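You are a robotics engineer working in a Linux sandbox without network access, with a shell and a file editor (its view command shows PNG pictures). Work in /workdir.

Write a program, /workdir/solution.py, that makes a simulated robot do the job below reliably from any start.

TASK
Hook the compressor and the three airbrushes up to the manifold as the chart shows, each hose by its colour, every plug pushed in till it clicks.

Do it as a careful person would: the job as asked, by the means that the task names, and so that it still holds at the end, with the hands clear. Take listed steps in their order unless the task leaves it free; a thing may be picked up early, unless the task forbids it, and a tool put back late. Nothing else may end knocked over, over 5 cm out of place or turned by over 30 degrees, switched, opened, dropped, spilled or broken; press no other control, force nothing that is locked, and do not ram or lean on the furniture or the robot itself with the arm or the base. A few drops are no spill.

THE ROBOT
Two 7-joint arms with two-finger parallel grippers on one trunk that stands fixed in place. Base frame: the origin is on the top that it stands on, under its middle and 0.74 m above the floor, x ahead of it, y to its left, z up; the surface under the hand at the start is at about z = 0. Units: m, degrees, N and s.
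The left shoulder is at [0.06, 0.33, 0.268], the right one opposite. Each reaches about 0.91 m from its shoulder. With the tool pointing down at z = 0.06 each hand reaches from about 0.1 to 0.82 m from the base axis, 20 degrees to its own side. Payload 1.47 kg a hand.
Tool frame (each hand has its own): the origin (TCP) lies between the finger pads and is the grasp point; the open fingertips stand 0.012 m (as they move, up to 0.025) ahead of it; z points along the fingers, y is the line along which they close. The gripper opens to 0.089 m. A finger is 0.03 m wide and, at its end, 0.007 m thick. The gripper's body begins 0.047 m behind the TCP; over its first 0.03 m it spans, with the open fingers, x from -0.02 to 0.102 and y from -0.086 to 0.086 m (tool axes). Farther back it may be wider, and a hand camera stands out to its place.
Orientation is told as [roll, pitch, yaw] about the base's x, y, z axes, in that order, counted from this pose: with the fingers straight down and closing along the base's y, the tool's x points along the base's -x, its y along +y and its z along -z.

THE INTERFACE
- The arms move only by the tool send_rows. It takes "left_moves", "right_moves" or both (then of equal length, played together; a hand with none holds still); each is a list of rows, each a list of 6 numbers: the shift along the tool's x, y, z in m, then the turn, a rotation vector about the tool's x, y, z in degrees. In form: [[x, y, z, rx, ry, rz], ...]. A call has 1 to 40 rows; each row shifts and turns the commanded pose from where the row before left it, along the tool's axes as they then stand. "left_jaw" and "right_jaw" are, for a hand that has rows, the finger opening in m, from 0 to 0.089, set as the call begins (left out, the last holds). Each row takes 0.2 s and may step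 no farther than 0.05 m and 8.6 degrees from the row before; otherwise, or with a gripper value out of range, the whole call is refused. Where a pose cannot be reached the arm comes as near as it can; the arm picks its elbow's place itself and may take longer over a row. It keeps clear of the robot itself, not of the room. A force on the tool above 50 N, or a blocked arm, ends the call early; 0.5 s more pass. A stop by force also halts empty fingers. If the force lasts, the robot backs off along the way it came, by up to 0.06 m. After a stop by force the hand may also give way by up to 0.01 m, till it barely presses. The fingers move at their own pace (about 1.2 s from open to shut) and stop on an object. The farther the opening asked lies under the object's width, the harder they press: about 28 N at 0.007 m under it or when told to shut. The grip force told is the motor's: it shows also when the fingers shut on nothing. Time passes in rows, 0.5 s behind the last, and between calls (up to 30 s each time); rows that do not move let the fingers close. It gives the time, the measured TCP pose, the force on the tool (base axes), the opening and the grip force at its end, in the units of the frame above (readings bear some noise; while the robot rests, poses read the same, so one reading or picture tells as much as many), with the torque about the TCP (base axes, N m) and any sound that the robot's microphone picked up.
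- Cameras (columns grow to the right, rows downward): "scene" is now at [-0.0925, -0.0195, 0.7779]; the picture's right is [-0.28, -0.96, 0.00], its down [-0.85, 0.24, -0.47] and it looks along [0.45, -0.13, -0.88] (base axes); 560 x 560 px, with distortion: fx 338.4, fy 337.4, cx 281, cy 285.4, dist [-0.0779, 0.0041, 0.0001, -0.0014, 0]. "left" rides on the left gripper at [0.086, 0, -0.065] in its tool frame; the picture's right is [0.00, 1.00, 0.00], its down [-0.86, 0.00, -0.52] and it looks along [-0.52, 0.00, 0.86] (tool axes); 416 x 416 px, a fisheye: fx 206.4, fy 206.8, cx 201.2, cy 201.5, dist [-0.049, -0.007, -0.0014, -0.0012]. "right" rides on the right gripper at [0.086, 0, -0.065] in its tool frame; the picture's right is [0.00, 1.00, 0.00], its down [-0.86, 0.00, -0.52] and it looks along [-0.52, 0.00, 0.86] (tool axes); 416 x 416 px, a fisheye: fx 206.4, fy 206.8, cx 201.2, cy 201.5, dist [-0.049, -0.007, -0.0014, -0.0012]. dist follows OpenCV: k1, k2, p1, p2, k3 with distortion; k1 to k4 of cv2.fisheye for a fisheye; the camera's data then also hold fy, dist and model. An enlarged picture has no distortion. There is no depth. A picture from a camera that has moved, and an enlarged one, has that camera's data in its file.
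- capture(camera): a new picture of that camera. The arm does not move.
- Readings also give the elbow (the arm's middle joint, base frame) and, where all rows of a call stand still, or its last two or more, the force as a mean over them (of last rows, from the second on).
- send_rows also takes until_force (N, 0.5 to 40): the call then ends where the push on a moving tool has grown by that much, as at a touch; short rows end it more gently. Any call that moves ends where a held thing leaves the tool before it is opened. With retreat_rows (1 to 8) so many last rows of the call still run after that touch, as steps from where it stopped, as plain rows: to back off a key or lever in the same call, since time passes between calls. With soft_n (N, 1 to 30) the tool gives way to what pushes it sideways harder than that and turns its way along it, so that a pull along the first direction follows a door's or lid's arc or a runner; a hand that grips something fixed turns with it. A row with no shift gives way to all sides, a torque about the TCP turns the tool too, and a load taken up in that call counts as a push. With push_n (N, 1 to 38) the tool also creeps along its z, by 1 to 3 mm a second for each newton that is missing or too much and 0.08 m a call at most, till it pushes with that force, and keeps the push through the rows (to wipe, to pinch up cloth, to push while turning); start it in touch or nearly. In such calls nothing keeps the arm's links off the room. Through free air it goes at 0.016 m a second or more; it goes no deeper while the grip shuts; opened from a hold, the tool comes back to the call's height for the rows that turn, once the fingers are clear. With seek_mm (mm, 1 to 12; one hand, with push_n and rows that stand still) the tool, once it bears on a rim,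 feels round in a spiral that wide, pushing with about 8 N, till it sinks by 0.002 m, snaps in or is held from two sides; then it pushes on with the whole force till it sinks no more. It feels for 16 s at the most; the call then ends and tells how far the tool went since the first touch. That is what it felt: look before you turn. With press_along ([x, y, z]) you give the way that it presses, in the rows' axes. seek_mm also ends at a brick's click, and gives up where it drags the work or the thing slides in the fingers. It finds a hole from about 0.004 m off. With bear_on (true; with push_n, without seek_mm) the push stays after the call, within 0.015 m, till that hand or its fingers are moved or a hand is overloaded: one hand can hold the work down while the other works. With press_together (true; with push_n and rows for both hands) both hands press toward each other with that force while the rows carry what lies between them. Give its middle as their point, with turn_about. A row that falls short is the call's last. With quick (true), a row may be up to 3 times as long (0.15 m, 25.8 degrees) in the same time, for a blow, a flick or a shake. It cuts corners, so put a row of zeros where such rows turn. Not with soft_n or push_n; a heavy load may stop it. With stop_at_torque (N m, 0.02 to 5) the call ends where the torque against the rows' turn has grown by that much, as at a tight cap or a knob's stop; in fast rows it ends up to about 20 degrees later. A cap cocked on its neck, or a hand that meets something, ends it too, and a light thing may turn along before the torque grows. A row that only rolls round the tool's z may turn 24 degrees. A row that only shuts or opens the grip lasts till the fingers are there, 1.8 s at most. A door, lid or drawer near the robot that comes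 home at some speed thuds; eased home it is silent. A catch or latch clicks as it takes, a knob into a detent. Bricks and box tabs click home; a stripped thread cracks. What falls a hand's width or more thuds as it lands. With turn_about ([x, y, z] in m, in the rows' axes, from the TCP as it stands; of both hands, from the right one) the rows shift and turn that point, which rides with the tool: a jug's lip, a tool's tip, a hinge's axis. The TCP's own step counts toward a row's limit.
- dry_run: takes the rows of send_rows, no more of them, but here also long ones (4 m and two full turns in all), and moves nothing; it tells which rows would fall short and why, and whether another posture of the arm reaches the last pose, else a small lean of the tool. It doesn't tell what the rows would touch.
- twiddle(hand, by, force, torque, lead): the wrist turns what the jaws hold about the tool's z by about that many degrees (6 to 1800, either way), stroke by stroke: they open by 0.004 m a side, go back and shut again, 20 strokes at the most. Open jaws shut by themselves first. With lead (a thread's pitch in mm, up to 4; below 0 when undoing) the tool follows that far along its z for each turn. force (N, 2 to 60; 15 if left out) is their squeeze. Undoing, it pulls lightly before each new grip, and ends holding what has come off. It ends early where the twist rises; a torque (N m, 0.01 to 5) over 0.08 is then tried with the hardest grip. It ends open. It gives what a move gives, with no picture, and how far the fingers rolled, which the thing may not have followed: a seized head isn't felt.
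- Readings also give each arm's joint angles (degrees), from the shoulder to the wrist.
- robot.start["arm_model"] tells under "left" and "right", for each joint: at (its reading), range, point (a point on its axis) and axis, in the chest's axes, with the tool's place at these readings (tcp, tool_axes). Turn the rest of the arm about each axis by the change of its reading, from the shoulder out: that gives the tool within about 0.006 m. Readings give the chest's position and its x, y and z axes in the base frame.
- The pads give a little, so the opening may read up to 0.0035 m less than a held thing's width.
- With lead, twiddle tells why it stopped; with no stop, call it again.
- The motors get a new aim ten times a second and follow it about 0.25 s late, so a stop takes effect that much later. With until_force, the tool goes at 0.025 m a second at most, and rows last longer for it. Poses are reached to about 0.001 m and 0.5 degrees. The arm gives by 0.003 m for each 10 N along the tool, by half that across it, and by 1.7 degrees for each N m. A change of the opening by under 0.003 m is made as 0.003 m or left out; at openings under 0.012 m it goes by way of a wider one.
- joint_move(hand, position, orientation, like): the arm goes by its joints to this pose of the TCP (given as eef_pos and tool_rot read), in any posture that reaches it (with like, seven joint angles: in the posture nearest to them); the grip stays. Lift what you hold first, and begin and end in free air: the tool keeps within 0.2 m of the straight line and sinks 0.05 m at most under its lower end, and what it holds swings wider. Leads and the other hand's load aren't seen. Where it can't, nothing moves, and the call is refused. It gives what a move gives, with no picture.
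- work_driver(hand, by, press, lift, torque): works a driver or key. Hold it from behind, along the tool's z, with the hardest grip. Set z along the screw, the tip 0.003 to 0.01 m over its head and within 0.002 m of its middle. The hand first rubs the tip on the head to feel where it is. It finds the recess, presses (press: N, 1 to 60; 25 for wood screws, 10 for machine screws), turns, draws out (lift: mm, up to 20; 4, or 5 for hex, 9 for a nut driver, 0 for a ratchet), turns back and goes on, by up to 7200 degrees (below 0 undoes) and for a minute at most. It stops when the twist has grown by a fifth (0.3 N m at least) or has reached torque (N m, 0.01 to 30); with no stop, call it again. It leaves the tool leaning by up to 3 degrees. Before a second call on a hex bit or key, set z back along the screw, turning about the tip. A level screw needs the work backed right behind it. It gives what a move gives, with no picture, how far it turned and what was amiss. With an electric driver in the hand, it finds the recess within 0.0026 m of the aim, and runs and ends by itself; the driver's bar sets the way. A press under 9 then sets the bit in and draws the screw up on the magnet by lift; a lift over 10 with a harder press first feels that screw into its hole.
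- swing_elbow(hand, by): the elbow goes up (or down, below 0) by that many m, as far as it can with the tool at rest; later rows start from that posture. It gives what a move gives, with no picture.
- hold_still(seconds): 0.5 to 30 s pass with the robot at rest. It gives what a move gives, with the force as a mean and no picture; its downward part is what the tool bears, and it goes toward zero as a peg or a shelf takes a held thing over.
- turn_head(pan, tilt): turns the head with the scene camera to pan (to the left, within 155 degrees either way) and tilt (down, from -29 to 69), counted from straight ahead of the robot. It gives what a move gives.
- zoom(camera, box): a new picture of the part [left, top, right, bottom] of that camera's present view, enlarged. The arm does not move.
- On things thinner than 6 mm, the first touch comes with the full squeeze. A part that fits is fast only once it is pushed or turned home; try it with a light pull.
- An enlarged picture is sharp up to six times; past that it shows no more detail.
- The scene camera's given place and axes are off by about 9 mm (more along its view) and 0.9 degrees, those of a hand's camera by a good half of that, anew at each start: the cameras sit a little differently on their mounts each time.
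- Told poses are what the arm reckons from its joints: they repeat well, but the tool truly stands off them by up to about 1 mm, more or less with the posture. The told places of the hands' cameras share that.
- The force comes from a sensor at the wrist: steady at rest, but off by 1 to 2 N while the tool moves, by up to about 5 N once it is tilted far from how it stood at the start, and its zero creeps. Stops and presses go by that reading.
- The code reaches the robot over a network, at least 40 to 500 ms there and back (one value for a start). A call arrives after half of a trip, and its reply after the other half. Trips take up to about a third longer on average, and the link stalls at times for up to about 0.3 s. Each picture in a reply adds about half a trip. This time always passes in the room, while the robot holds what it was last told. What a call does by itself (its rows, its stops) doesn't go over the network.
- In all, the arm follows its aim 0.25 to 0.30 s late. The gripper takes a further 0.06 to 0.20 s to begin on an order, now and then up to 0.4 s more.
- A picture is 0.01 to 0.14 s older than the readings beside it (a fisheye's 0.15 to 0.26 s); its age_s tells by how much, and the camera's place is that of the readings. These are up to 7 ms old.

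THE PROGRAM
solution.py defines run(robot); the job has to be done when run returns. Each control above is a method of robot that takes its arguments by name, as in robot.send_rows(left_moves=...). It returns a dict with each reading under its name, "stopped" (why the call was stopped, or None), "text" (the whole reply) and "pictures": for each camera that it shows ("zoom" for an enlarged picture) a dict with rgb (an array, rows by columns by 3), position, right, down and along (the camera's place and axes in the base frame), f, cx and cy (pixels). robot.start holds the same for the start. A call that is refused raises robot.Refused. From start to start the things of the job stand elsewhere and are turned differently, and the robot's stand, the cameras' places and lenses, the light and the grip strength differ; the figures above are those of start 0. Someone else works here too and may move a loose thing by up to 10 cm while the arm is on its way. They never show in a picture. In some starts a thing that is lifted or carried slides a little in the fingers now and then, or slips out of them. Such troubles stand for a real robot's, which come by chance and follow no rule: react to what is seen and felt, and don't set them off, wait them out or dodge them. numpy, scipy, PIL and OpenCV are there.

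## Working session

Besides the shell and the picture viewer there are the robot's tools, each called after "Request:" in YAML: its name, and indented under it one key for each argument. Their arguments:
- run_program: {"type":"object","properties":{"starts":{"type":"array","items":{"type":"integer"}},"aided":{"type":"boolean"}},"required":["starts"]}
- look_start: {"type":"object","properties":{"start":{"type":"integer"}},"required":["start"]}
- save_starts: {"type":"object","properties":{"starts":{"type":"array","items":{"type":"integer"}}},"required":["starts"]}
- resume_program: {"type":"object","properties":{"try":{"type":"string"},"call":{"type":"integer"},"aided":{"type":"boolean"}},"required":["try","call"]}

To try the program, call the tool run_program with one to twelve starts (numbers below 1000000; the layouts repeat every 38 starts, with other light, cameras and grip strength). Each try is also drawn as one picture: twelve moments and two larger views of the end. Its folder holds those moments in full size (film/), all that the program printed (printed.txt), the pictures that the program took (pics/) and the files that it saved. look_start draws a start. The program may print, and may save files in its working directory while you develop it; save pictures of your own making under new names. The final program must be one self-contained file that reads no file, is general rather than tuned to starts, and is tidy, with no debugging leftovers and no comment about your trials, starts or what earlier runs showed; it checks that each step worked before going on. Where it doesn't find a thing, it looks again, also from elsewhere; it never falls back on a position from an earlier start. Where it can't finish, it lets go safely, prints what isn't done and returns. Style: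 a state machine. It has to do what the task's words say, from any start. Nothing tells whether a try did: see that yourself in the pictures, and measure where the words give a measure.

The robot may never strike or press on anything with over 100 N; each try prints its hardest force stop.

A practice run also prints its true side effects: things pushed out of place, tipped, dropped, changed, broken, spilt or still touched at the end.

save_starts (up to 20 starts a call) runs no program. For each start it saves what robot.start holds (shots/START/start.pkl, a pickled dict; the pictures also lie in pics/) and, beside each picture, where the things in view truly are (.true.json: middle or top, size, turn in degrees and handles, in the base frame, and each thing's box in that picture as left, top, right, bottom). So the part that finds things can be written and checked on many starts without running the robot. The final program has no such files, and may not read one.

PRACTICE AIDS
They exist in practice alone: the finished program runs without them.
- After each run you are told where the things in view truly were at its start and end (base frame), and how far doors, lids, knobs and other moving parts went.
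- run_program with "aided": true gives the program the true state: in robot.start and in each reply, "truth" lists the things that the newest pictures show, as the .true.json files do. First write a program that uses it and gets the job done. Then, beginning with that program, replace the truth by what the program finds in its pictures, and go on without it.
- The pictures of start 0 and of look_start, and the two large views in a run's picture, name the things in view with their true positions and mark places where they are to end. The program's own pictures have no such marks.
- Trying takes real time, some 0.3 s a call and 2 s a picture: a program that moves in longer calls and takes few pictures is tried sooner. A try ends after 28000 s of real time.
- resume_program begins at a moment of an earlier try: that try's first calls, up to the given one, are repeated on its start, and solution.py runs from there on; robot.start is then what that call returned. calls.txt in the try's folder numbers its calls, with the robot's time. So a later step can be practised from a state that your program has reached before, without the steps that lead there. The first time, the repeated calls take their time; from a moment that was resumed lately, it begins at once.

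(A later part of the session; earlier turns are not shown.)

```bash
cd /workdir && ls && wc -l src/*.py && cat src/h_job.py
```

```text
__pycache__
build.sh
dev
old
pics
runs
shots
solution.py
src
start0
v
  282 src/a_geometry.py
   96 src/b_colour.py
  139 src/c_fixtures.py
  191 src/d_plugs.py
  314 src/e_robot.py
  127 src/f_bench.py
  236 src/g_fetch.py
  544 src/h_job.py
 1929 total


# ---------------------------------------------------------------- the job

NARROW_OPENING, TAIL_GRIP = 0.024, USUAL_GRIP - [0.024, 0, 0]
ENTRY_FORCE, FREE_STANDING_FORCE, LATCH_FORCE, BRACE_FORCE, TRIAL_PULL = 16.0, 18.0, 44.0, 24.0, 11.0
HEAD_POSES = ((-8, 58), (-18, 54), (4, 62))
SETBACK_LIMIT, MOVE_LIMIT, SHOVE_LIMIT = 14, 18, 2


class Job:
    """The state machine: each state is a method that returns the next one."""

    def __init__(self, robot):
        self.rig = Rig(robot)
        self.left, self.right = self.rig.arms.values()
        self.bench = self.views = self.plugs = None
        self.arm = self.socket = None
        self.grasp = self.move = self.grip = self.lean = None
        self.setbacks = self.moves = self.shoves = 0
        self.has_searched = False
        self.chance = np.random.default_rng(0)

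    def run(self):
        state = self.calibrate
        while state:
            try:
                state = state()
            except Setback as setback:
                print(f"{state.__name__}: {setback}")
                self.setbacks += 1
                if self.socket:
                    self.socket.setbacks += 1
                    self.socket.bad_spots += [self.grasp.place] if self.grasp else []
                state = self.recover if self.setbacks < SETBACK_LIMIT else self.give_up

    # Getting to know the bench

    def calibrate(self):
        for arm in self.left, self.right:
            arm.jaw(FINGER_OPENING)
            for ahead, across, yaw in ((0.3, 0.25, 80), (0.27, 0.35, 50), (0.25, 0.15, 100)):
                side = arm.chain.side
                arm.travel(Pose(np.array([ahead, side * across, 0.23]), side * yaw))
                if arm.calibrate():
                    break
            else:
                raise Setback(f"the {arm.hand} camera doesn't see its fingers")
            arm.park()
        return self.survey

    def survey(self):
        rig = self.rig
        rig.face(*HEAD_POSES[self.setbacks % len(HEAD_POSES)])
        ahead = (0.45, 0.35, 0.55)[self.setbacks % 3]
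        tiles = [rig.look((ahead, across, 0.07), 0.16) for across in (0.14, -0.05, -0.24, -0.43)]
        seen, true = [], []
        for arm, *row in ((self.left, 4, PORT_HEIGHT, PORT_PITCH), (self.right, 3, BRUSH_HEIGHT, BRUSH_PITCH)):
            seen.append(find_row(tiles, *row))
            if seen[-1] is None:
                raise Setback(f"no row of {row[0]} sockets in sight")
            true.append(self.measure_row(arm, seen[-1], row))
        rotation, shift = camera_correction(tiles[0].place, np.concatenate(seen), np.concatenate(true))
        rig.correction = rotation @ rig.correction[0], rotation @ rig.correction[1] + shift
        ports, brushes = true
        yaw = yaw_of(ports[0] - brushes[-1]) - 90
        handles = brush_colours(rig.look(brushes[1] + 0.04 * UP, 0.15), brushes, yaw)
        middle = (ports[-1] + brushes[0]) / 2
        chart = read_chart(rig.look(middle + 0.17 * heading(yaw) + 0.13 * UP, 0.33), middle, yaw)
        if handles is None or chart is None:
            raise Setback("the airbrushes' colours or the chart can't be made out")
        self.bench = Bench(ports, brushes, chart[0], handles, chart[1])
        rig.boxes = self.bench.boxes()
        return self.inspect

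    def measure_row(self, arm, guesses, row):
        for yaw, pitch in ((15, -20), (30, -30), (5, -12)):
            arm.travel(arm.viewpoint(guesses.mean(0), 0.23, arm.chain.side * yaw, pitch))
            mouths = find_row([arm.look(guess, 0.05) for guess in guesses], *row)
            if mouths is not None:
                arm.park()
                return mouths
        raise Setback(f"the {arm.hand} camera doesn't find the row of {row[0]} sockets")

    def locate_compressor(self):
        for body in teal_bodies(self.rig.overview())[:3]:
            found = find_compressor(self.rig.look(body - [0.05, 0, 0], 0.14))
            if found:
                self.bench.outlet = self.bench.outlet or Socket("compressor", *found, BLACK, "left", 1)
                self.bench.outlet.mouth, self.bench.outlet.yaw = found
                self.rig.boxes = self.bench.boxes()
                return
        raise Setback("the compressor isn't in sight")

    def inspect(self):
        """With both hands out of the way: what sits in the sockets, and where do the loose plugs lie?"""
        self.arm = self.socket = self.grasp = None
        self.has_searched = False
        self.left.park()
        self.right.park()
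        self.locate_compressor()
        self.views, self.plugs = [], []
        self.add_views(self.rig.look((0.275, across, 0), 0.24) for across in (0.2, -0.15, -0.5))
        self.check_sockets()
        if all(socket.state == SEATED for socket in self.bench.sockets):
            print("All plugs have clicked in.")
            return None
        for arm in self.right, self.left:
            if len(self.plugs) < sum(socket.state == EMPTY for socket in self.bench.sockets):
                spots = grid([0.2, 0.38], arm.chain.side * np.array([0.35, 0.5, 0.65]), [0.0])
                self.add_views(arm.look(spot, 0.1) for spot in spots if self.bench.margin(spot) > 0)
        return self.choose

    def add_views(self, views):
        """Adds pictures of the bench and the loose plugs that they show."""
        views = list(views)
        found = self.plugs + [plug for view in views for plug in find_plugs(view, self.rig.boxes)]
        self.views, self.plugs = self.views + views, []
        for plug in sorted(found, key=lambda plug: -plug.likeness):
            known = [other.place for other in self.plugs if other.colour == plug.colour]
            if self.bench.margin(plug.place) > 0 and all(math.dist(plug.place, place) > 0.03 for place in known):
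                self.plugs.append(plug)

    def check_sockets(self):
        """Finds plugs that have come out. After a pop that nothing in sight accounts for, each plug has to be tried."""
        popped, self.rig.heard = "pop" in self.rig.heard, []
        for socket in self.bench.sockets:
            if socket.state != EMPTY and not any(socket.shows_plug(view) for view in self.views):
                view = self.rig.look(socket.mouth, 0.1)
                popped = popped and socket.shows_plug(view)
                if find_hole(view, socket.mouth, socket.yaw, 0.004)[1] > HOLE_LIKENESS:
                    print(f"{socket.name}: the plug has come out")
                    socket.state, socket.has_clicked = EMPTY, False
        for socket in self.bench.sockets if popped else []:
            socket.state = min(socket.state, STARTED)
        self.rig.boxes = self.bench.boxes()

    # Choosing what to do next

    def choose(self):
        """Of the sockets that are due, serves the most pressing one."""
        waiting = [socket for socket in self.bench.sockets if socket.state != SEATED]
        for _, due in itertools.groupby(sorted(waiting, key=lambda socket: socket.turn), lambda socket: socket.turn):
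            grasps = {socket: self.direct_grasp(socket) for socket in due}
            for socket in sorted(grasps, key=lambda socket: self.urgency(socket, grasps[socket])):
                self.socket, self.grasp = socket, grasps[socket]
                state = self.first_step()
                if state:
                    return state
        self.socket = self.grasp = None
        if not self.has_searched:
            return self.search
        for socket in waiting:
            socket.setbacks += 1
        raise Setback("no plug or hose can be taken")

    def urgency(self, socket, grasp):
        """First what is begun; then the plugs that other hoses would soon shut in; then the rest in their order."""
        bench, plug = self.bench, self.plug_for(socket)
        if socket.state == STARTED or grasp and socket.tries:
            return 0
        if plug and (bench.across(plug.place) < 0.03 if socket.hand == "left"
                     else not grasp and bench.ahead(plug.place) > -0.07):
            return 1 + bench.across(plug.place)
        return 2 if socket is bench.outlet and grasp else 3 + bench.sockets.index(socket)

    def direct_grasp(self, socket):
        plug = socket.state == EMPTY and self.plug_for(socket)
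        grasp = plug and plug_grasp(self.takers(socket), plug.place, plug.yaw)
        return grasp if grasp and not grasp.cluttered(plug.view) else None

    def first_step(self):
        """The state that begins the work at the chosen socket, or None."""
        socket, grasp, bench = self.socket, self.grasp, self.bench
        if socket.state == STARTED:
            return self.regrip
        if socket is bench.outlet and self.shoves < SHOVE_LIMIT and bench.is_cramped():
            return self.make_room
        would_wrap = grasp and bench.beyond(bench.overhanging(socket, self.views), socket.mouth, grasp.place) > 0
        if grasp and not would_wrap and not socket.mishaps_at(grasp.place) or self.moves >= MOVE_LIMIT:
            return grasp and self.pick
        plug, mate_plug = self.plug_for(socket), self.plug_for(bench.mate(socket))
        ends = [plug] if plug and socket.mishaps_at(plug.place) < 3 else []
        ends += [None] if not ends or socket.tries >= PULL_TRIES else []
        plans = [Fetch(self.rig, bench, socket, self.takers(socket), self.views, end, mate_plug) for end in ends]
        for plan in plans:
            self.move = plan.best()
            DEBUG_FETCH(self, plan.plug)
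            if self.move:
                return self.fetch
        self.grasp = grasp or plans[0].hook()
        return self.grasp and (self.pick if grasp else self.rake)

    def search(self):
        """Looks over the bench from nearby, with each hand's camera in turn."""
        self.has_searched, views = True, self.views
        for arm in self.right, self.left:
            side = arm.chain.side
            spot = np.array([self.chance.uniform(0.25, 0.38), side * self.chance.uniform(0.05, 0.3) - 0.08, 0])
            arm.travel(arm.viewpoint(spot, 0.33, side * 45, 0))
            self.add_views(arm.look(spot + shift, 0.1) for shift in grid([-0.08, 0.08], [-0.15, 0, 0.15], [0]))
            arm.park()
        self.views = views
        return self.choose

    def takers(self, socket):
        """The hands that can bring a plug to a socket, the handier one first."""
        arm = self.rig.arms[socket.hand]
        able = [one for one in (arm, arm.other) if self.lean_at(socket, one, -STANDOFF, NARROW_OPENING) is not None]
        return able or [arm]

    def whim(self, socket):
        """Noise for a choice at a socket where things keep going wrong, so that the hand tries another way."""
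        return self.chance.normal(0, 0.002 * np.clip(socket.setbacks - 1, 0, 2))

    def lean_at(self, socket, arm, depth, opening, pitches=(0,), favoured=0):
        """The lean that leaves a hand the most room while it pushes a plug home from this depth, or None."""
        choices = []
        with self.rig.among(self.bench.boxes(without=[socket])):
            for roll, pitch in itertools.product((0, 8, -8, 15, -15, 22, -22), pitches):
                lean = np.array([roll, pitch, 0]) @ level_axes(socket.yaw)
                first, last = (socket.pose_for(at, USUAL_GRIP, lean) for at in (depth, HOME_DEPTH))
                found = [arm.posture(pose, opening=opening) for pose in (first, last, first.drawn_back(0.06))]
                can_push = all(found) and arm.chain.reaches(last.shifted(LATCH_FORCE / ARM_STIFFNESS * socket.way))
                if can_push and all(arm.chain.slack(joints) > 8 for joints, _ in found):
                    room = min(0.015, *(room for _, room in found))
                    choices.append((room - 0.0002 * abs(roll - favoured) + 0.0001 * pitch + self.whim(socket), lean))
                    if choices[-1][0] >= 0.015:
                        break
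        return max(choices, key=lambda choice: choice[0])[1] if choices else None

    def plug_for(self, socket):
        """The loose plug that belongs in a socket: of two, the one on its side."""
        mate = self.bench.mate(socket)
        own = [plug for plug in self.plugs if plug.colour == socket.colour][:1 + (mate.state == EMPTY)]
        side = heading(self.bench.yaw + (90 if socket.hand == "left" else -90))
        if len(own) == 2:
            return max(own, key=lambda plug: plug.place @ side)
        return next((plug for plug in own if mate.state != EMPTY or heading(plug.yaw) @ side > 0), None)

    def make_room(self):
        """Eases the compressor's front a finger's width away from the manifold, by its socket."""
        socket, arm, self.grasp = self.socket, self.left, None
        self.shoves += 1
        arm.jaw(0.034)
        with self.rig.among(self.bench.boxes(without=[socket, "compressor"])):
            poses = [socket.pose_for(PINCH_TO_TIP, USUAL_GRIP, roll * socket.way) for roll in (-8, -22, -35)]
            astride = max(poses, key=lambda pose: min(0.01, (arm.posture(pose) or (0, 0))[1]))
            arm.travel(astride)
        arm.feel(astride.shifted(0.032 * heading(socket.yaw + 90)), 25, FINE_STEP)
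        arm.feel(arm.pose.shifted(0.003 * heading(socket.yaw - 90)), 25)
        arm.withdraw()
        return self.inspect

    # Taking hold

    def approach(self):
        """Hovers over a plug or hose, looks where it lies now, and gives the grasp that fits that."""
        grasp, colour = self.grasp, self.socket.colour
        self.arm = arm = grasp.arm
        arm.jaw(grasp.part.opening)
        arm.travel(grasp.pose.drawn_back(LOOK_RISE))
        view = arm.look(grasp.place, 0.07)
        if grasp.part is PLUG:
            before = self.plug_for(self.socket)
            spots = [(plug.place - GRASP_BEHIND * heading(plug.yaw), plug.yaw)
                     for plug in find_plugs(view, self.rig.boxes) if plug.colour == colour
                     and math.dist(plug.place, before.place) < 0.03 and abs(wrap(plug.yaw - before.yaw)) < 45]
        else:
            found = (find_hose(view, colour, grasp.place + along * heading(grasp.yaw), grasp.yaw, 0.02)
                     for along in sorted(span(0.036, 0.012), key=abs))
            spots = [(place, yaw) for place, yaw, likeness in found if likeness > 0.5]
        if not spots:
            raise Setback(f"the {NAMES[colour]} hose isn't where it lay")
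        for place, yaw in spots:
            fitting = grasp._replace(place=place, yaw=grasp.yaw + wrap(2 * (yaw - grasp.yaw)) / 2)
            if not fitting.cluttered(view) and arm.posture(fitting.pose):
                return fitting
        raise Setback("there is no room for the fingers")

    def reach_down(self, pose):
        arm = self.arm
        if not arm.feel(pose):
            arm.feel(pose, step=FINE_STEP / 2)
        if arm.pose.place[2] > pose.place[2] + 0.003:
            raise Setback("the fingers don't get down to the bench %.4f" % (arm.pose.place[2] - pose.place[2]))

    def close_on(self, grasp):
        """Goes down around what lies on the bench and shuts the fingers on it."""
        arm, (least, most) = self.arm, grasp.part.widths
        self.grasp = grasp
        arm.creep(grasp.pose.drawn_back(0.05))
        self.reach_down(grasp.pose)
        arm.jaw(0)
        if not least < arm.opening < most:
            width = arm.opening
            arm.jaw(grasp.part.opening)
            raise Setback(f"the fingers didn't close on what they should {width}")

    def fetch(self):
        """Moves the hose's end to where its plug can be taken."""
        self.moves += 1
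        self.grasp = self.move.grasp
        self.close_on(self.approach())
        arm, path = self.arm, self.move.path(self.grasp.pose)
        arm.follow([path, path[1:], path[2:]])
        if not arm.holds:
            raise Setback("the hose has slipped from the fingers")
        arm.feel(self.move.lay.shifted(0.004 * UP))
        arm.withdraw()
        self.socket.moves += 1
        return self.inspect

    def rake(self):
        """Drags a hose that no grasp reaches out from under the sockets, with the shut fingers for a hook."""
        self.moves += 1
        self.arm, pose = self.grasp.arm, self.grasp.pose
        print("  rake", self.socket.name, self.arm.hand, self.grasp.place.round(3), self.grasp.yaw, self.grasp.lean)
        self.arm.jaw(0)
        self.arm.travel(pose.drawn_back(0.05))
        self.reach_down(pose)
        self.arm.feel(self.grasp.raked)
        self.arm.withdraw()
        self.socket.moves += 1
        return self.inspect

    def pick(self):
        self.lean = self.lean_at(self.socket, self.grasp.arm, -STANDOFF, PLUG.widths[1])
        if self.lean is None:
            raise Setback(f"the {self.grasp.arm.hand} hand has no room at the socket")
        self.close_on(self.approach())
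        pose = self.grasp.pose.at_height(self.arm.pose.place[2])
        self.grip = pose.axes.T @ (self.grasp.place - pose.place)
        return self.carry

    # Plugging in

    def pose_for(self, depth, offset=0.0):
        return self.socket.pose_for(depth, self.grip, self.lean).shifted(offset)

    def depth(self):
        return (self.arm.pose.place - self.pose_for(0).place) @ self.socket.way

    def check_hold(self, part=PLUG):
        if self.arm.opening < 0.85 * part.widths[0]:
            raise Setback("the plug isn't between the fingers")

    def carry(self):
        self.arm.travel(self.pose_for(-1.5 * STANDOFF).drawn_up(CARRY_HEIGHT))
        self.check_hold()
        self.arm.follow([[self.pose_for(-STANDOFF)]])
        return self.aim

    def aim(self):
        """Sees where the hole is and how the plug sits in the fingers; leans the hand till the plug is level."""
        arm, socket = self.arm, self.socket
        for leans_left in (2, 1, 0):
            arm.settle()
            self.check_hold()
            view = arm.look(socket.mouth - 0.04 * socket.way, 0.045)
            place, axes = view.tool
            mouth, likeness = find_hole(view, socket.mouth, socket.yaw, 0.008)
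            seen = fit_held_plug(view, socket.colour, place + axes @ self.grip + GRASP_BEHIND * socket.way, socket.yaw)
            DEBUG_AIM(self, view, mouth, likeness)
            if likeness < HOLE_LIKENESS or not seen:
                raise Setback("the socket isn't where it was" if seen else "the plug can't be made out")
            socket.mouth, (tip, axis) = mouth, seen
            pitch = math.degrees(math.asin(axis[2]))
            grip, lean = axes.T @ (tip - PINCH_TO_TIP * axis - place), self.lean + pitch * heading(socket.yaw + 90)
            with self.rig.among(self.bench.boxes(without=[socket])):
                can_lean = leans_left and all(arm.posture(socket.pose_for(at, grip, lean)) for at in (-STANDOFF, HOME_DEPTH))
            if abs(pitch) < ASKEW or not can_lean:
                break
            self.grip, self.lean = grip, lean
            arm.creep(self.pose_for(-STANDOFF))
        self.grip = axes.T @ (tip - PINCH_TO_TIP * socket.way - place)
        arm.nudge(self.pose_for(-0.012).place - place)
        return self.insert

    def press(self, limit):
        """Pushes the plug along the socket, or pulls it, easing sideways loads; till it snaps or the force is reached."""
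        arm, way, start = self.arm, self.socket.way, self.depth()
        log = []
        for _ in range(14):
            missing = limit + arm.load @ way
            if "snap" in self.rig.heard or np.sign(limit) * missing < 1.5:
                break
            if not start - 0.003 < self.depth() < HOME_DEPTH + 0.005:
                break
            ease = 0.5 * (arm.load - (arm.load @ way) * way) if self.depth() > 0.003 else 0
            arm.nudge((np.clip(missing, -4, 9) * way + ease) / ARM_STIFFNESS)
            log.append("%.1f/%.0f,%.0f,%.0f" % (self.depth() * 1000, *(level_axes(self.socket.yaw) @ -arm.load)))
        print("    push", *log, self.rig.heard, "grip %.1f %.1f" % (arm.reading("grasp_force"), arm.opening * 1000))
        return "snap" in self.rig.heard

    def is_fast(self):
        """Tries the plug with a light pull."""
        self.arm.relax()
        depth = self.depth()
        self.press(-TRIAL_PULL)
        self.arm.relax()
        return self.depth() > depth - 0.0015

    def insert(self):
        arm, socket = self.arm, self.socket
        socket.state = STARTED
        ring = [0.0035 * (math.cos(a) * UP + math.sin(a) * heading(socket.yaw + 90)) for a in np.arange(6) * math.pi / 3]
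        for offset in [0.0] + ring:
            for depth in -0.004, 0.002:
                arm.nudge(self.pose_for(depth, offset).place - arm.aim.place)
            if self.press(ENTRY_FORCE) or self.depth() > ENTERED_DEPTH:
                break
            arm.relax()
            arm.nudge(-0.004 * socket.way)
        else:
            arm.creep(self.pose_for(-STANDOFF))
            socket.state = EMPTY
            raise Setback("the plug doesn't find the hole")
        loose = socket is self.bench.outlet
        if self.press(FREE_STANDING_FORCE if loose else DEBUG_LATCH or LATCH_FORCE):
            return self.finish
        socket.is_stiff = not loose
        return self.release

    def regrip(self):
        """Takes a plug that sits in its socket but may not be home; at the compressor, with the right hand.

        A plug that is so stiff that the fingers slide on it is taken by its tapering tail.
        """
        socket = self.socket
        loose = socket is self.bench.outlet
        self.arm = arm = self.right if loose else self.rig.arms[socket.hand]
        self.grip = TAIL_GRIP if socket.is_stiff else USUAL_GRIP
        depth = STARTED_DEPTH + 0.003 * socket.has_clicked
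        for opening in FINGER_OPENING, NARROW_OPENING:
            self.lean = self.lean_at(socket, arm, depth + self.grip[0], opening, (0, -10, -20), 15 * loose)
            if self.lean is not None:
                break
        else:
            raise Setback(f"the {arm.hand} hand can't reach the plug")
        arm.jaw(opening)
        with self.rig.among(self.bench.boxes(without=[socket])):
            print("  regrip", socket.name, socket.is_stiff, self.lean.round(0), opening, arm.posture(self.pose_for(depth))[1])
            arm.travel(self.pose_for(depth))
        arm.settle()
        arm.jaw(0)
        if not arm.holds:
            socket.state = EMPTY
        self.check_hold(HOSE if socket.is_stiff else PLUG)
        arm.relax()
        if socket.has_clicked and self.is_fast():
            return self.finish
        return self.brace if loose else self.press_home

    def brace(self):
        """The left hand holds the compressor down, clear of its knob, so that the push doesn't shove it away."""
        socket, arm = self.socket, self.left
        arm.jaw(0)
        choices = []
        with self.rig.among(self.bench.boxes(without=[socket, "compressor"])):
            for slant, along, toward, spin in itertools.product((30, 42), (0.06, 0.085), (-90, -120), (135, 180, 225)):
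                spot = socket.mouth + np.array([along, 0.037, 0.055]) @ level_axes(socket.yaw)
                top = Pose(spot, toward + spin, slant * heading(toward - 90)).drawn_back(tip_reach(0))
                hover = top.shifted(0.04 * UP)
                found = [arm.posture(pose) for pose in (top, hover, hover.drawn_aside(0.1))]
                if all(found) and arm.chain.slack(found[0][0]) > 8:
                    room = min(0.025, *(room for _, room in found))
                    choices.append((room - 0.0006 * slant + self.whim(socket), top, hover))
            if not choices:
                raise Setback("the left hand can't reach the compressor's top")
            _, top, hover = max(choices, key=lambda choice: choice[0])
            print("  hold", top.yaw, top.lean.round(), arm.posture(top)[1])
            arm.travel(hover.drawn_aside(0.1))
            arm.follow([[hover]])
        if arm.feel(top.shifted(-0.015 * UP), 5, FINE_STEP):
            raise Setback("the left hand doesn't meet the compressor's top")
        arm.act("send_rows", push_n=BRACE_FORCE, bear_on=True, press_along=(top.axes.T @ -UP).tolist(),
                **arm.moves([np.zeros(6)] * 6))
        return self.press_home

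    def press_home(self):
        """A plug that doesn't click even when pushed by its tail is drawn out again."""
        arm, socket = self.arm, self.socket
        if self.press(LATCH_FORCE) or self.is_fast():
            return self.finish
        if socket.is_stiff and arm.feel(self.pose_for(-STANDOFF), TRIAL_PULL):
            socket.state, socket.has_clicked = EMPTY, False
            self.grasp = Grasp(arm, PLUG, (socket.mouth - 0.12 * socket.way) * [1, 1, 0], socket.yaw)
        socket.is_stiff = not socket.is_stiff
        raise Setback("the plug doesn't click")

    def finish(self):
        socket = self.socket
        socket.state, socket.has_clicked, socket.is_stiff = SEATED, True, False
        print(f"{socket.name}: the {NAMES[socket.colour]} plug is in")
        return self.release

    def release(self):
        self.arm.relax()
        print("    relaxed", self.arm.load.round())
        self.arm.let_go()
        self.unbrace()
        self.arm.withdraw()
        return self.inspect

    def unbrace(self):
        if self.arm is self.right and self.left.shut:
            self.left.feel(self.left.pose.shifted(0.025 * UP), 35)
            self.left.feel(self.left.pose.drawn_aside(0.1).shifted(0.015 * UP))
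            self.left.withdraw()
            self.left.park()

    # Trouble

    def recover(self):
        """Lays down what is held and takes the hands up."""
        arm = self.arm
        with contextlib.suppress(Setback):
            if arm and arm.holds and self.socket.state != EMPTY:
                arm.relax()
                arm.let_go()
            self.unbrace()
        self.arm = None
        if arm and arm.holds and self.socket.state == EMPTY:
            with contextlib.suppress(Setback):
                if arm.pose.place[2] > 0.05:
                    arm.travel(self.grasp.pose.drawn_back(0.04))
            arm.feel(arm.pose.at_height(self.grasp.pose.place[2] + 0.003))
        self.socket = None
        for arm in self.left, self.right:
            if arm.shut or arm.pose.place[2] < FREE_HEIGHT - 0.005:
                arm.withdraw()
        return self.inspect if self.bench else self.calibrate

    def give_up(self):
        for step in self.recover, self.recover, self.left.park, self.right.park:
            with contextlib.suppress(Setback):
                step()
        sockets = [socket.name for socket in self.bench.sockets if socket.state != SEATED] if self.bench else ["any socket"]
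        print("Not done: no plug has clicked into", ", ".join(sockets))


def run(robot):
    Job(robot).run()
```

```bash
cd /workdir && cat src/g_fetch.py && cat src/f_bench.py
```

```text
# ---------------------------------------------------------------- taking things off the bench

PAD_HALF, PAD_THICKNESS, TIP_CLEARANCE = 0.0145, 0.007, 0.001
CLUTTER_LIMIT = 0.09
STIFF_LENGTH, LINK_LENGTH, SEATED_LENGTH, RAKE_STROKE = 0.12, 0.2, 0.036, 0.12

Part = collections.namedtuple("Part", "radius opening widths leans")
PLUG = Part(PLUG_HEIGHT, 0.025, (0.0135, 0.0163), [(0, 0), (0, 18), (0, -18), (15, 0), (-15, 0), (0, 32), (0, -32),
                                                   (12, 25), (12, -25), (-12, 25), (-12, -25)])
HOSE = Part(0.003, 0.017, (0.002, 0.008), [(0, 0), (0, 15), (0, -15), (0, 28), (0, -28)])
HOOK = Part(0.003, 1e-4, (), [(35, 0), (25, 0)])


class Grasp(collections.namedtuple("Grasp", "arm part place yaw lean", defaults=[(0, 0)])):
    """A way to pinch a plug or a hose that lies on the bench: where, at which yaw, and with which roll and pitch."""

    @property
    def pose(self):
        """The tool's pose, with the fingers' lowest corner just clear of the bench."""
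        pose = Pose(np.zeros(3), self.yaw, np.r_[self.lean, 0] @ level_axes(self.yaw))
        along, across, down = pose.axes.T
        height = (TIP_CLEARANCE + PAD_HALF * abs(along[2]) + (self.part.opening / 2 + PAD_THICKNESS) * abs(across[2])
                  - tip_reach(self.part.opening) * down[2])
        pinch = -PAD_HALF * np.clip(2 * along[2], -0.8, 0.8) * along
        pinch += (self.part.radius - height - pinch[2]) / down[2] * down
        return pose.shifted(self.place - pinch).at_height(height)

    @property
    def raked(self):
        """The tool's pose after a stroke toward the side that it leans to."""
        return self.pose.drawn_aside(RAKE_STROKE)

    def reachable(self):
        return self.arm.reaches(self.pose)

    def cluttered(self, view):
        """Whether hoses or plugs lie in the room that the fingers need on either side."""
        beside = np.arange(self.part.radius + 0.004, self.part.opening / 2 + PAD_THICKNESS + 0.0025, 0.001)
        sides = np.array([grid(span(PAD_HALF + 0.003, 0.001), side * beside) for side in (-1, 1)])
        spots = self.place * [1, 1, 0] + HOSE_HEIGHT * UP + sides @ level_axes(self.yaw)[:2]
        return view.shows(spots, slice(LIGHT)).max(2).mean(1).max() > CLUTTER_LIMIT


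def plug_grasp(takers, place, yaw):
    """A grasp from which a plug can be pushed into a socket, or None. A second hand helps if it needn't turn far."""
    for arm, limit in zip(takers, (360, 135)):
        grasp = Grasp(arm, PLUG, place - GRASP_BEHIND * heading(yaw), arm.natural_yaw(yaw))
        if abs(grasp.yaw) < limit and grasp.reachable():
            return grasp
    return None


def trailed(nodes, lead):
    """Where a chain's nodes come to lie when its first one is led along each of many paths."""
    links = np.linalg.norm(np.diff(nodes, axis=0), axis=1)
    chains = np.repeat(nodes[:, None], lead.shape[1], 1)
    for chains[0] in lead:
        for i, link in enumerate(links):
            chains[i + 1] = chains[i] + link * unit(chains[i + 1] - chains[i])
    return chains


def thinned(places, order, apart, count):
    """The first so many indices of an order whose places lie apart from each other."""
    kept = []
    while len(order) and len(kept) < count:
        kept.append(order[0])
        order = order[np.linalg.norm(places[order] - places[order[0]], axis=1) > apart]
    return kept


class Move(collections.namedtuple("Move", "cost grasp start lay")):
    """A grasp, and the poses where the hand starts to come down again and where it lets go."""

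    def path(self, pose):
        """From the pose of the grasp: out from under the sockets, up, across, and down while going forward."""
        free = pose.drawn_back(0.025).shifted(0.02 * unit((self.start.place - pose.place) * [1, 1, 0] + 1e-6))
        return [free, free.at_height(self.start.place[2]), self.start, self.lay.shifted(0.02 * UP)]


class Fetch:
    """Plans how to bring a plug that can't be taken as it lies to an open spot.

    A hose that passes under a hung one is pulled through under it; lifted over, it would wrap round it.
    """

    def __init__(self, rig, bench, socket, takers, views, plug, mate_plug):
        self.rig, self.bench, self.socket, self.takers, self.plug = rig, bench, socket, takers, plug
        self.mate = bench.mate(socket)
        self.top = TopView(views, [other for other in bench.sockets if other.state != EMPTY and other is not self.mate])
        self.free_room = self.top.free_room(socket.colour)
        self.overhanging = bench.overhanging(socket, views)
        self.chance = np.random.default_rng(socket.tries)
        self.points, self.yaws = self.trace(mate_plug)

    def trace(self, mate_plug):
        """Points along the hose from the wanted plug on, and the heading toward that plug at each."""
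        colour = self.socket.colour
        if self.plug:
            points, yaws = trace_hose(self.top, colour, self.plug.place, self.plug.yaw + 180)
            return points, yaws + 180
        if self.mate.state != EMPTY:
            start, yaw = self.as_seen(self.seat), self.mate.yaw + 180
        elif mate_plug:
            start, yaw = mate_plug.place, mate_plug.yaw + 180
        else:
            middle = self.bench.manifold - 0.2 * heading(self.bench.yaw)
            start, yaw, _ = find_hose(self.top, colour, middle, 90 * self.takers[0].chain.side, 0.18)
        points, yaws = trace_hose(self.top, colour, start, yaw)
        return points[::-1], yaws[::-1]

    @property
    def seat(self):
        return self.mate.mouth - SEATED_LENGTH * self.mate.way

    def as_seen(self, point):
        """Where a raised point seems to lie on the bench."""
        return self.rig.scene.at_height(self.rig.scene.project(point), HOSE_HEIGHT)

    def whim(self, shape=None):
        """Noise for the costs that grows with each try, so that a move which didn't help isn't made again and again."""
        return self.chance.normal(0, 0.015 * min(self.socket.tries, 4), shape)

    def wrapping(self, plugs):
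        """How far plugs that lay at these places would be on the wrong side of a hose that hangs over theirs."""
        return self.bench.beyond(self.overhanging, self.socket.mouth, plugs)

    def grasps(self):
        """The free spots on the plug and the hose with the ways to hold them, the easiest first."""
        spots = [(i, HOSE, self.points[i], self.yaws[i - 2:i + 3].mean()) for i in range(7, len(self.points) - 3, 2)]
        if self.plug:
            spots += [(1, PLUG, self.plug.place - GRASP_BEHIND * heading(self.plug.yaw), self.plug.yaw)]
        options = []
        for i, part, place, yaw in spots:
            hangs = self.mate.state != EMPTY and part is HOSE and math.dist(place, self.as_seen(self.seat)) < 0.17
            if not hangs and not Grasp(None, part, place, yaw).cluttered(self.top):
                cost = 0.6 * i * HOSE_STEP + 0.15 * self.socket.mishaps_at(place) + self.whim()
                cost += 0.5 * (self.wrapping(place) > 0 and self.wrapping(self.points[0]) > 0 and
                               self.bench.beyond(self.overhanging, self.points[0], place) < 0)
                for arm, flip, lean in itertools.product(self.rig.arms.values(), (0, 180), part.leans):
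                    grasp, side = Grasp(arm, part, place, arm.natural_yaw(yaw + flip), lean), arm.chain.side
                    strain = 0.002 * math.hypot(*lean) + 0.0003 * abs(grasp.yaw - 90 * side) + max(0, -side * place[1])
                    options.append((cost + strain + 0.3 * self.whim(), i, grasp))
        return sorted(options, key=lambda option: option[0])

    def best(self):
        """The cheapest move from three different spots, or None."""
        moves, done = [], []
        for cost, i, grasp in self.grasps()[:500]:
            if all(abs(i - j) > 4 or arm not in (grasp.arm, None) for j, arm in done) and grasp.reachable():
                move = self.move_for(i, grasp)
                done.append((i, None if move else grasp.arm))
                moves += [move._replace(cost=move.cost + cost)] if move else []
                if len(moves) == 3 or len(done) == 14:
                    break
        return min(moves, key=lambda move: move.cost, default=None)

    def anchor_for(self, i, places):
        """For each place of the held point: the point from which the hose will run to it, and the cost of its slack.

        A hose springs back from a tight bend or a hump, and it mustn't be pulled taut against its socket.
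        """
        if self.mate.state == EMPTY:
            slack = np.linalg.norm(self.points[i] - self.points[-1]) - np.linalg.norm(places - self.points[-1], axis=1)
            return self.points[-1], 0.8 * np.maximum(slack - 0.08, 0) + 0.3 * np.maximum(-slack - 0.04, 0)
        seat, out = self.seat * [1, 1, 0], -self.mate.way
        to_seat = np.linalg.norm(self.points[i:] - self.as_seen(self.seat), axis=1)
        length = (to_seat.argmin() * HOSE_STEP + to_seat.min() - np.linalg.norm(self.as_seen(self.seat) - seat))
        apart = np.linalg.norm(places - seat, axis=1)
        leg = (length ** 2 - apart ** 2) / (2 * np.maximum(length - (places - seat) @ out, 1e-6))
        knees = seat + leg[:, None] * out
        bend = np.degrees(np.arccos(np.clip(unit(places - knees) @ out, -1, 1)))
        taut = (apart > 0.9 * length) | (leg < 0.06)
        return knees, np.where(taut, np.inf, 0.004 * np.maximum(bend - 100, 0))

    def move_for(self, i, grasp):
        """The best move from a grasp at the hose's point i, or None."""
        length, yaw = i * HOSE_STEP, wrap(grasp.yaw, self.yaws[i])
        yaw = yaw if abs(yaw - self.yaws[i]) < 90 else yaw + 180
        places = grasp.place * [1, 1, 0] + grid(span(0.3, 0.015), span(0.3, 0.015), [0.0])
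        anchors, costs = self.anchor_for(i, places)
        turns = wrap(np.degrees(np.arctan2(*(places - anchors)[:, 1::-1].T)) - yaw)
        starts = places + min(length / 2, 0.05) * heading(yaw + turns)
        stiff = min(length, STIFF_LENGTH)
        shares = np.linspace(0, 1, 16)[:, None]
        hands = grasp.place + shares[..., None] * (starts - grasp.place)
        lead = np.r_[hands, places[None]] + stiff * heading(yaw + np.r_[shares, [[1]]] * turns)
        marks = np.linspace(length - stiff, 0, math.ceil((length - stiff) / LINK_LENGTH) + 1)
        chains = np.r_[places[None], trailed(self.points[np.round(marks / HOSE_STEP).astype(int)], lead)] * [1, 1, 0]
        plugs, ways = chains[-1], unit(chains[-1] - chains[-2])
        pushed = np.maximum(((plugs - self.points[0]) * ways).sum(1), (places - grasp.place) @ heading(yaw)).clip(0)
        costs = (costs + self.awkwardness(plugs, ways) + 6 * np.maximum(0.035 - self.free_room(places), 0)
                 + 0.4 * np.linalg.norm(places - grasp.place, axis=1) + 0.0007 * np.abs(turns)
                 + 2 * (length > STIFF_LENGTH) * pushed + 0.5 * self.whim(len(places))
                 + 4 * np.maximum(self.wrapping(plugs) + 0.04, 0)
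                 + 0.6 * (self.bench.beyond(self.overhanging, grasp.place, places) > 0))
        usable = (np.isfinite(costs) & (np.abs(turns) < 100) & (np.linalg.norm(plugs - self.points[0], axis=1) > 0.04)
                  & (distances_to(self.rig.boxes, places + 0.05 * UP) > 0.04) & (self.bench.margin(plugs) > 0.06))
        for j in thinned(places, np.flatnonzero(usable)[np.argsort(costs[usable])], 0.025, 20):
            lay = grasp._replace(place=places[j], yaw=grasp.yaw + turns[j])
            if lay.reachable() and plug_grasp(self.takers, plugs[j], yaw_of(ways[j])):
                for lift in (0.075, 0.04):
                    move = Move(costs[j], grasp, lay._replace(place=starts[j]).pose.shifted(lift * UP), lay.pose)
                    if grasp.arm.plan(move.path(grasp.pose), grasp.pose):
                        DEBUG_MOVE(self, move, length, plugs[j], yaw_of(ways[j]))
                        return move
        return None

    def awkwardness(self, plugs, ways):
        """How hard it would be to take a plug that lay at each of these places, pointing that way."""
        room = np.min([self.free_room(plugs + by * ways) for by in (-0.03, -0.01, 0.02)], 0)
        from_fixtures = np.minimum(*(distances_to(self.rig.boxes, plugs + z * UP) for z in (PORT_HEIGHT, BRUSH_HEIGHT)))
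        first, last = self.takers[0].chain, self.takers[-1].chain
        shoulders = np.where(ways[:, 1:2] * last.side > 0, last.shoulder, first.shoulder)
        from_shoulder = np.linalg.norm((plugs - shoulders)[:, :2], axis=1)
        lacking = (1.5 * np.maximum(0.05 - room, 0) + 1.5 * np.maximum(0.08 - from_fixtures, 0)
                   + np.maximum(0.27 - from_shoulder, 0) + np.maximum(from_shoulder - 0.65, 0)
                   + np.maximum(0.17 - plugs[:, 0], 0) + 0.3 * np.maximum(plugs[:, 1] - 0.4, 0))
        from_socket = np.linalg.norm(plugs - self.socket.mouth, axis=1)
        return 4 * lacking + 0.1 * from_socket + np.maximum(from_socket - 0.37, 0)

    def hook(self):
        """Where shut fingers can come down behind a hose that lies at the foot of the sockets, or None."""
        spots = [i for i in range(1, len(self.points) - 3, 2) if self.bench.ahead(self.points[i]) > -0.1]
        for i in sorted(spots, key=lambda i: i * HOSE_STEP + 4 * self.whim()):
            for arm, flip, (roll, _) in itertools.product(self.takers, (0, 180), HOOK.leans):
                yaw = arm.natural_yaw(self.yaws[i] + flip)
                side = np.sign(heading(yaw + 90) @ heading(self.bench.yaw))
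                grasp = Grasp(arm, HOOK, self.points[i] + 0.024 * side * heading(yaw + 90), yaw, (side * roll, 0))
                poses = (grasp.pose, grasp.pose.drawn_back(LOOK_RISE), grasp.raked)
                is_new = not self.socket.mishaps_at(grasp.place)
                if is_new and all(arm.posture(pose, opening=HOOK.opening) for pose in poses):
                    return grasp
        return None


# ---------------------------------------------------------------- the bench

EMPTY, STARTED, SEATED = range(3)
TRIES_IN_TURN, PULL_TRIES = 6, 4
GRASP_BEHIND = 0.011
PINCH_TO_TIP = GRASP_BEHIND + TRUE_TIP
USUAL_GRIP = np.array([0.0, 0.0, 0.016])
STANDOFF, ENTERED_DEPTH, STARTED_DEPTH, HOME_DEPTH = 0.03, 0.0035, 0.0105, 0.017


class Socket:
    """A socket, the colour of the hose that belongs in it, the hand that serves it and the stage when it is due."""

    def __init__(self, name, mouth, yaw, colour, hand, stage):
        self.name, self.mouth, self.yaw, self.colour, self.hand, self.stage = name, mouth, yaw, colour, hand, stage
        self.state = EMPTY
        self.setbacks = self.moves = 0
        self.has_clicked = self.is_stiff = False
        self.bad_spots = []

    @property
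    def tries(self):
        return self.setbacks + self.moves

    @property
    def turn(self):
        """A socket that gives trouble lets others go first."""
        return self.stage + self.tries // TRIES_IN_TURN

    @property
    def way(self):
        return heading(self.yaw)

    def mishaps_at(self, place):
        """How often things went wrong after reaching for this socket's plug or hose there."""
        return sum(math.dist(place, spot) < 0.02 for spot in self.bad_spots)

    def pose_for(self, depth, grip, lean):
        """The tool's pose that puts a plug's tip so deep in, if the plug is pinched at this point of the tool."""
        pose = Pose(self.mouth + (depth - PINCH_TO_TIP) * self.way, self.yaw, lean)
        return pose.shifted(-pose.axes @ grip)

    def box(self):
        front, across = 0.0 if self.state == EMPTY else -0.035, np.array([-0.011, 0.011])
        return Box(self.mouth, self.yaw, (front, 0.03), across, self.mouth[2] + across)

    def shows_plug(self, view):
        sleeve = self.mouth + grid(np.linspace(-0.029, -0.017, 5), span(0.004, 0.002), [0.0]) @ level_axes(self.yaw)
        return view.shows(sleeve, self.colour).mean() > 0.5


class Bench:
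    """The sockets and what stands around them.

    The manifold's inlet is due first, since its plug lies where the other hoses will hang. A hose that has its
    left plug in pushes its right one out into the open, so the airbrushes come last. Ports are served from right
    to left and airbrushes from left to right, so that no plug has to pass the hose before it.
    """

    def __init__(self, ports, brushes, port_colours, handle_colours, chart_edge):
        self.yaw = yaw_of(ports[0] - brushes[-1]) - 90
        self.manifold, self.holder, self.chart_edge = ports.mean(0), brushes.mean(0), chart_edge
        self.outlet = None
        self.fixed = [Socket("manifold IN", ports[0], self.yaw, BLACK, "right", 0)]
        self.fixed += [Socket(f"port {i}", ports[i], self.yaw, port_colours[i - 1], "left", 1) for i in (3, 2, 1)]
        self.fixed += [Socket(f"{NAMES[colour]} airbrush", mouth, self.yaw, colour, "right", 2)
                       for mouth, colour in zip(brushes, handle_colours)]

    @property
    def sockets(self):
        return self.fixed + [self.outlet] * (self.outlet is not None)

    def mate(self, socket):
        return next(other for other in self.sockets if other.colour == socket.colour and other is not socket)

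    def ahead(self, points):
        """How far these points lie beyond the line of the sockets' mouths."""
        return (points - self.manifold) @ heading(self.yaw)

    def across(self, points):
        """How far these points lie to the left of the manifold's middle."""
        return (points - self.manifold) @ heading(self.yaw + 90)

    def margin(self, points):
        """How far these points lie within the left and right edges of the bench's top."""
        across = self.across(points) - self.across(self.holder)
        return np.minimum(across + 0.42, 0.86 - across)

    def overhanging(self, socket, views):
        """The sockets whose hoses hang over the one that belongs in this socket, while that is worth minding."""
        flanks = grid(np.arange(-0.15, 0.02, 0.002), [-0.025, 0.025], [HOSE_HEIGHT]) @ level_axes(self.yaw)
        return [other for other in self.fixed if other.state != EMPTY and other.colour != socket.colour
                and socket.tries < PULL_TRIES
                and np.max([view.shows(other.mouth * [1, 1, 0] + flanks, socket.colour).reshape(-1, 2)
                            for view in views], (0, 1)).min() > 0.5]

    def beyond(self, sockets, start, points):
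        """How far the points lie on the other side of these sockets' hoses, as seen from the start."""
        past = [np.sign(self.across(other.mouth) - self.across(start)) * (self.across(points) - self.across(other.mouth))
                for other in sockets]
        return np.max(past, 0) if past else np.full(np.shape(points)[:-1], -1.0)

    def is_cramped(self):
        """Whether the manifold stands in the way of fingers that bring a plug to the compressor."""
        poses = [self.outlet.pose_for(at, USUAL_GRIP, -8 * self.outlet.way) for at in (-STANDOFF, HOME_DEPTH)]
        balls = np.concatenate([gripper_balls(pose.place, pose.axes, 2 * SLEEVE_RADIUS) for pose in poses])
        return least_gap(self.boxes(without=[self.outlet]), balls) < 0.008

    def boxes(self, without=()):
        left = self.across(self.chart_edge)
        boxes = [TRUNK,
                 Box(self.manifold, self.yaw, (0.024, 0.06), (-0.122, 0.122), (0, 0.073)),
                 Box(self.manifold, self.yaw, (0.046, 0.06), (-0.122, 0.122), (0, 0.104)),
                 Box(self.manifold, self.yaw, (0.025, 0.07), (-0.155, 0.155), (0, 0.01)),
                 Box(self.manifold, self.yaw, (0.105, 0.3), (left - 0.42, left), (0, 0.2)),
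                 Box(self.manifold, self.yaw, (0.145, 0.3), (left - 0.42, left), (0, 0.38)),
                 Box(self.holder, self.yaw, (0.022, 0.086), (-0.12, 0.12), (0, 0.195)),
                 Box(self.holder, self.yaw, (0.022, 0.065), (-0.145, 0.145), (0, 0.015)),
                 Box(self.holder, self.yaw, (0.34, 2), (-2, 2), (0, 2)),
                 Box(self.holder, self.yaw, (-2, 2), (0.94, 2), (0, 2))]
        if self.outlet:
            boxes.append(Box(self.outlet.mouth, self.outlet.yaw, (0.125, 0.18), (-0.03, 0.03), (0, 0.125)))
            if "compressor" not in without:
                boxes.append(Box(self.outlet.mouth, self.outlet.yaw, (0.022, 0.19), (-0.06, 0.06), (0, 0.105)))
        return boxes + [socket.box() for socket in self.sockets if socket not in without]
```

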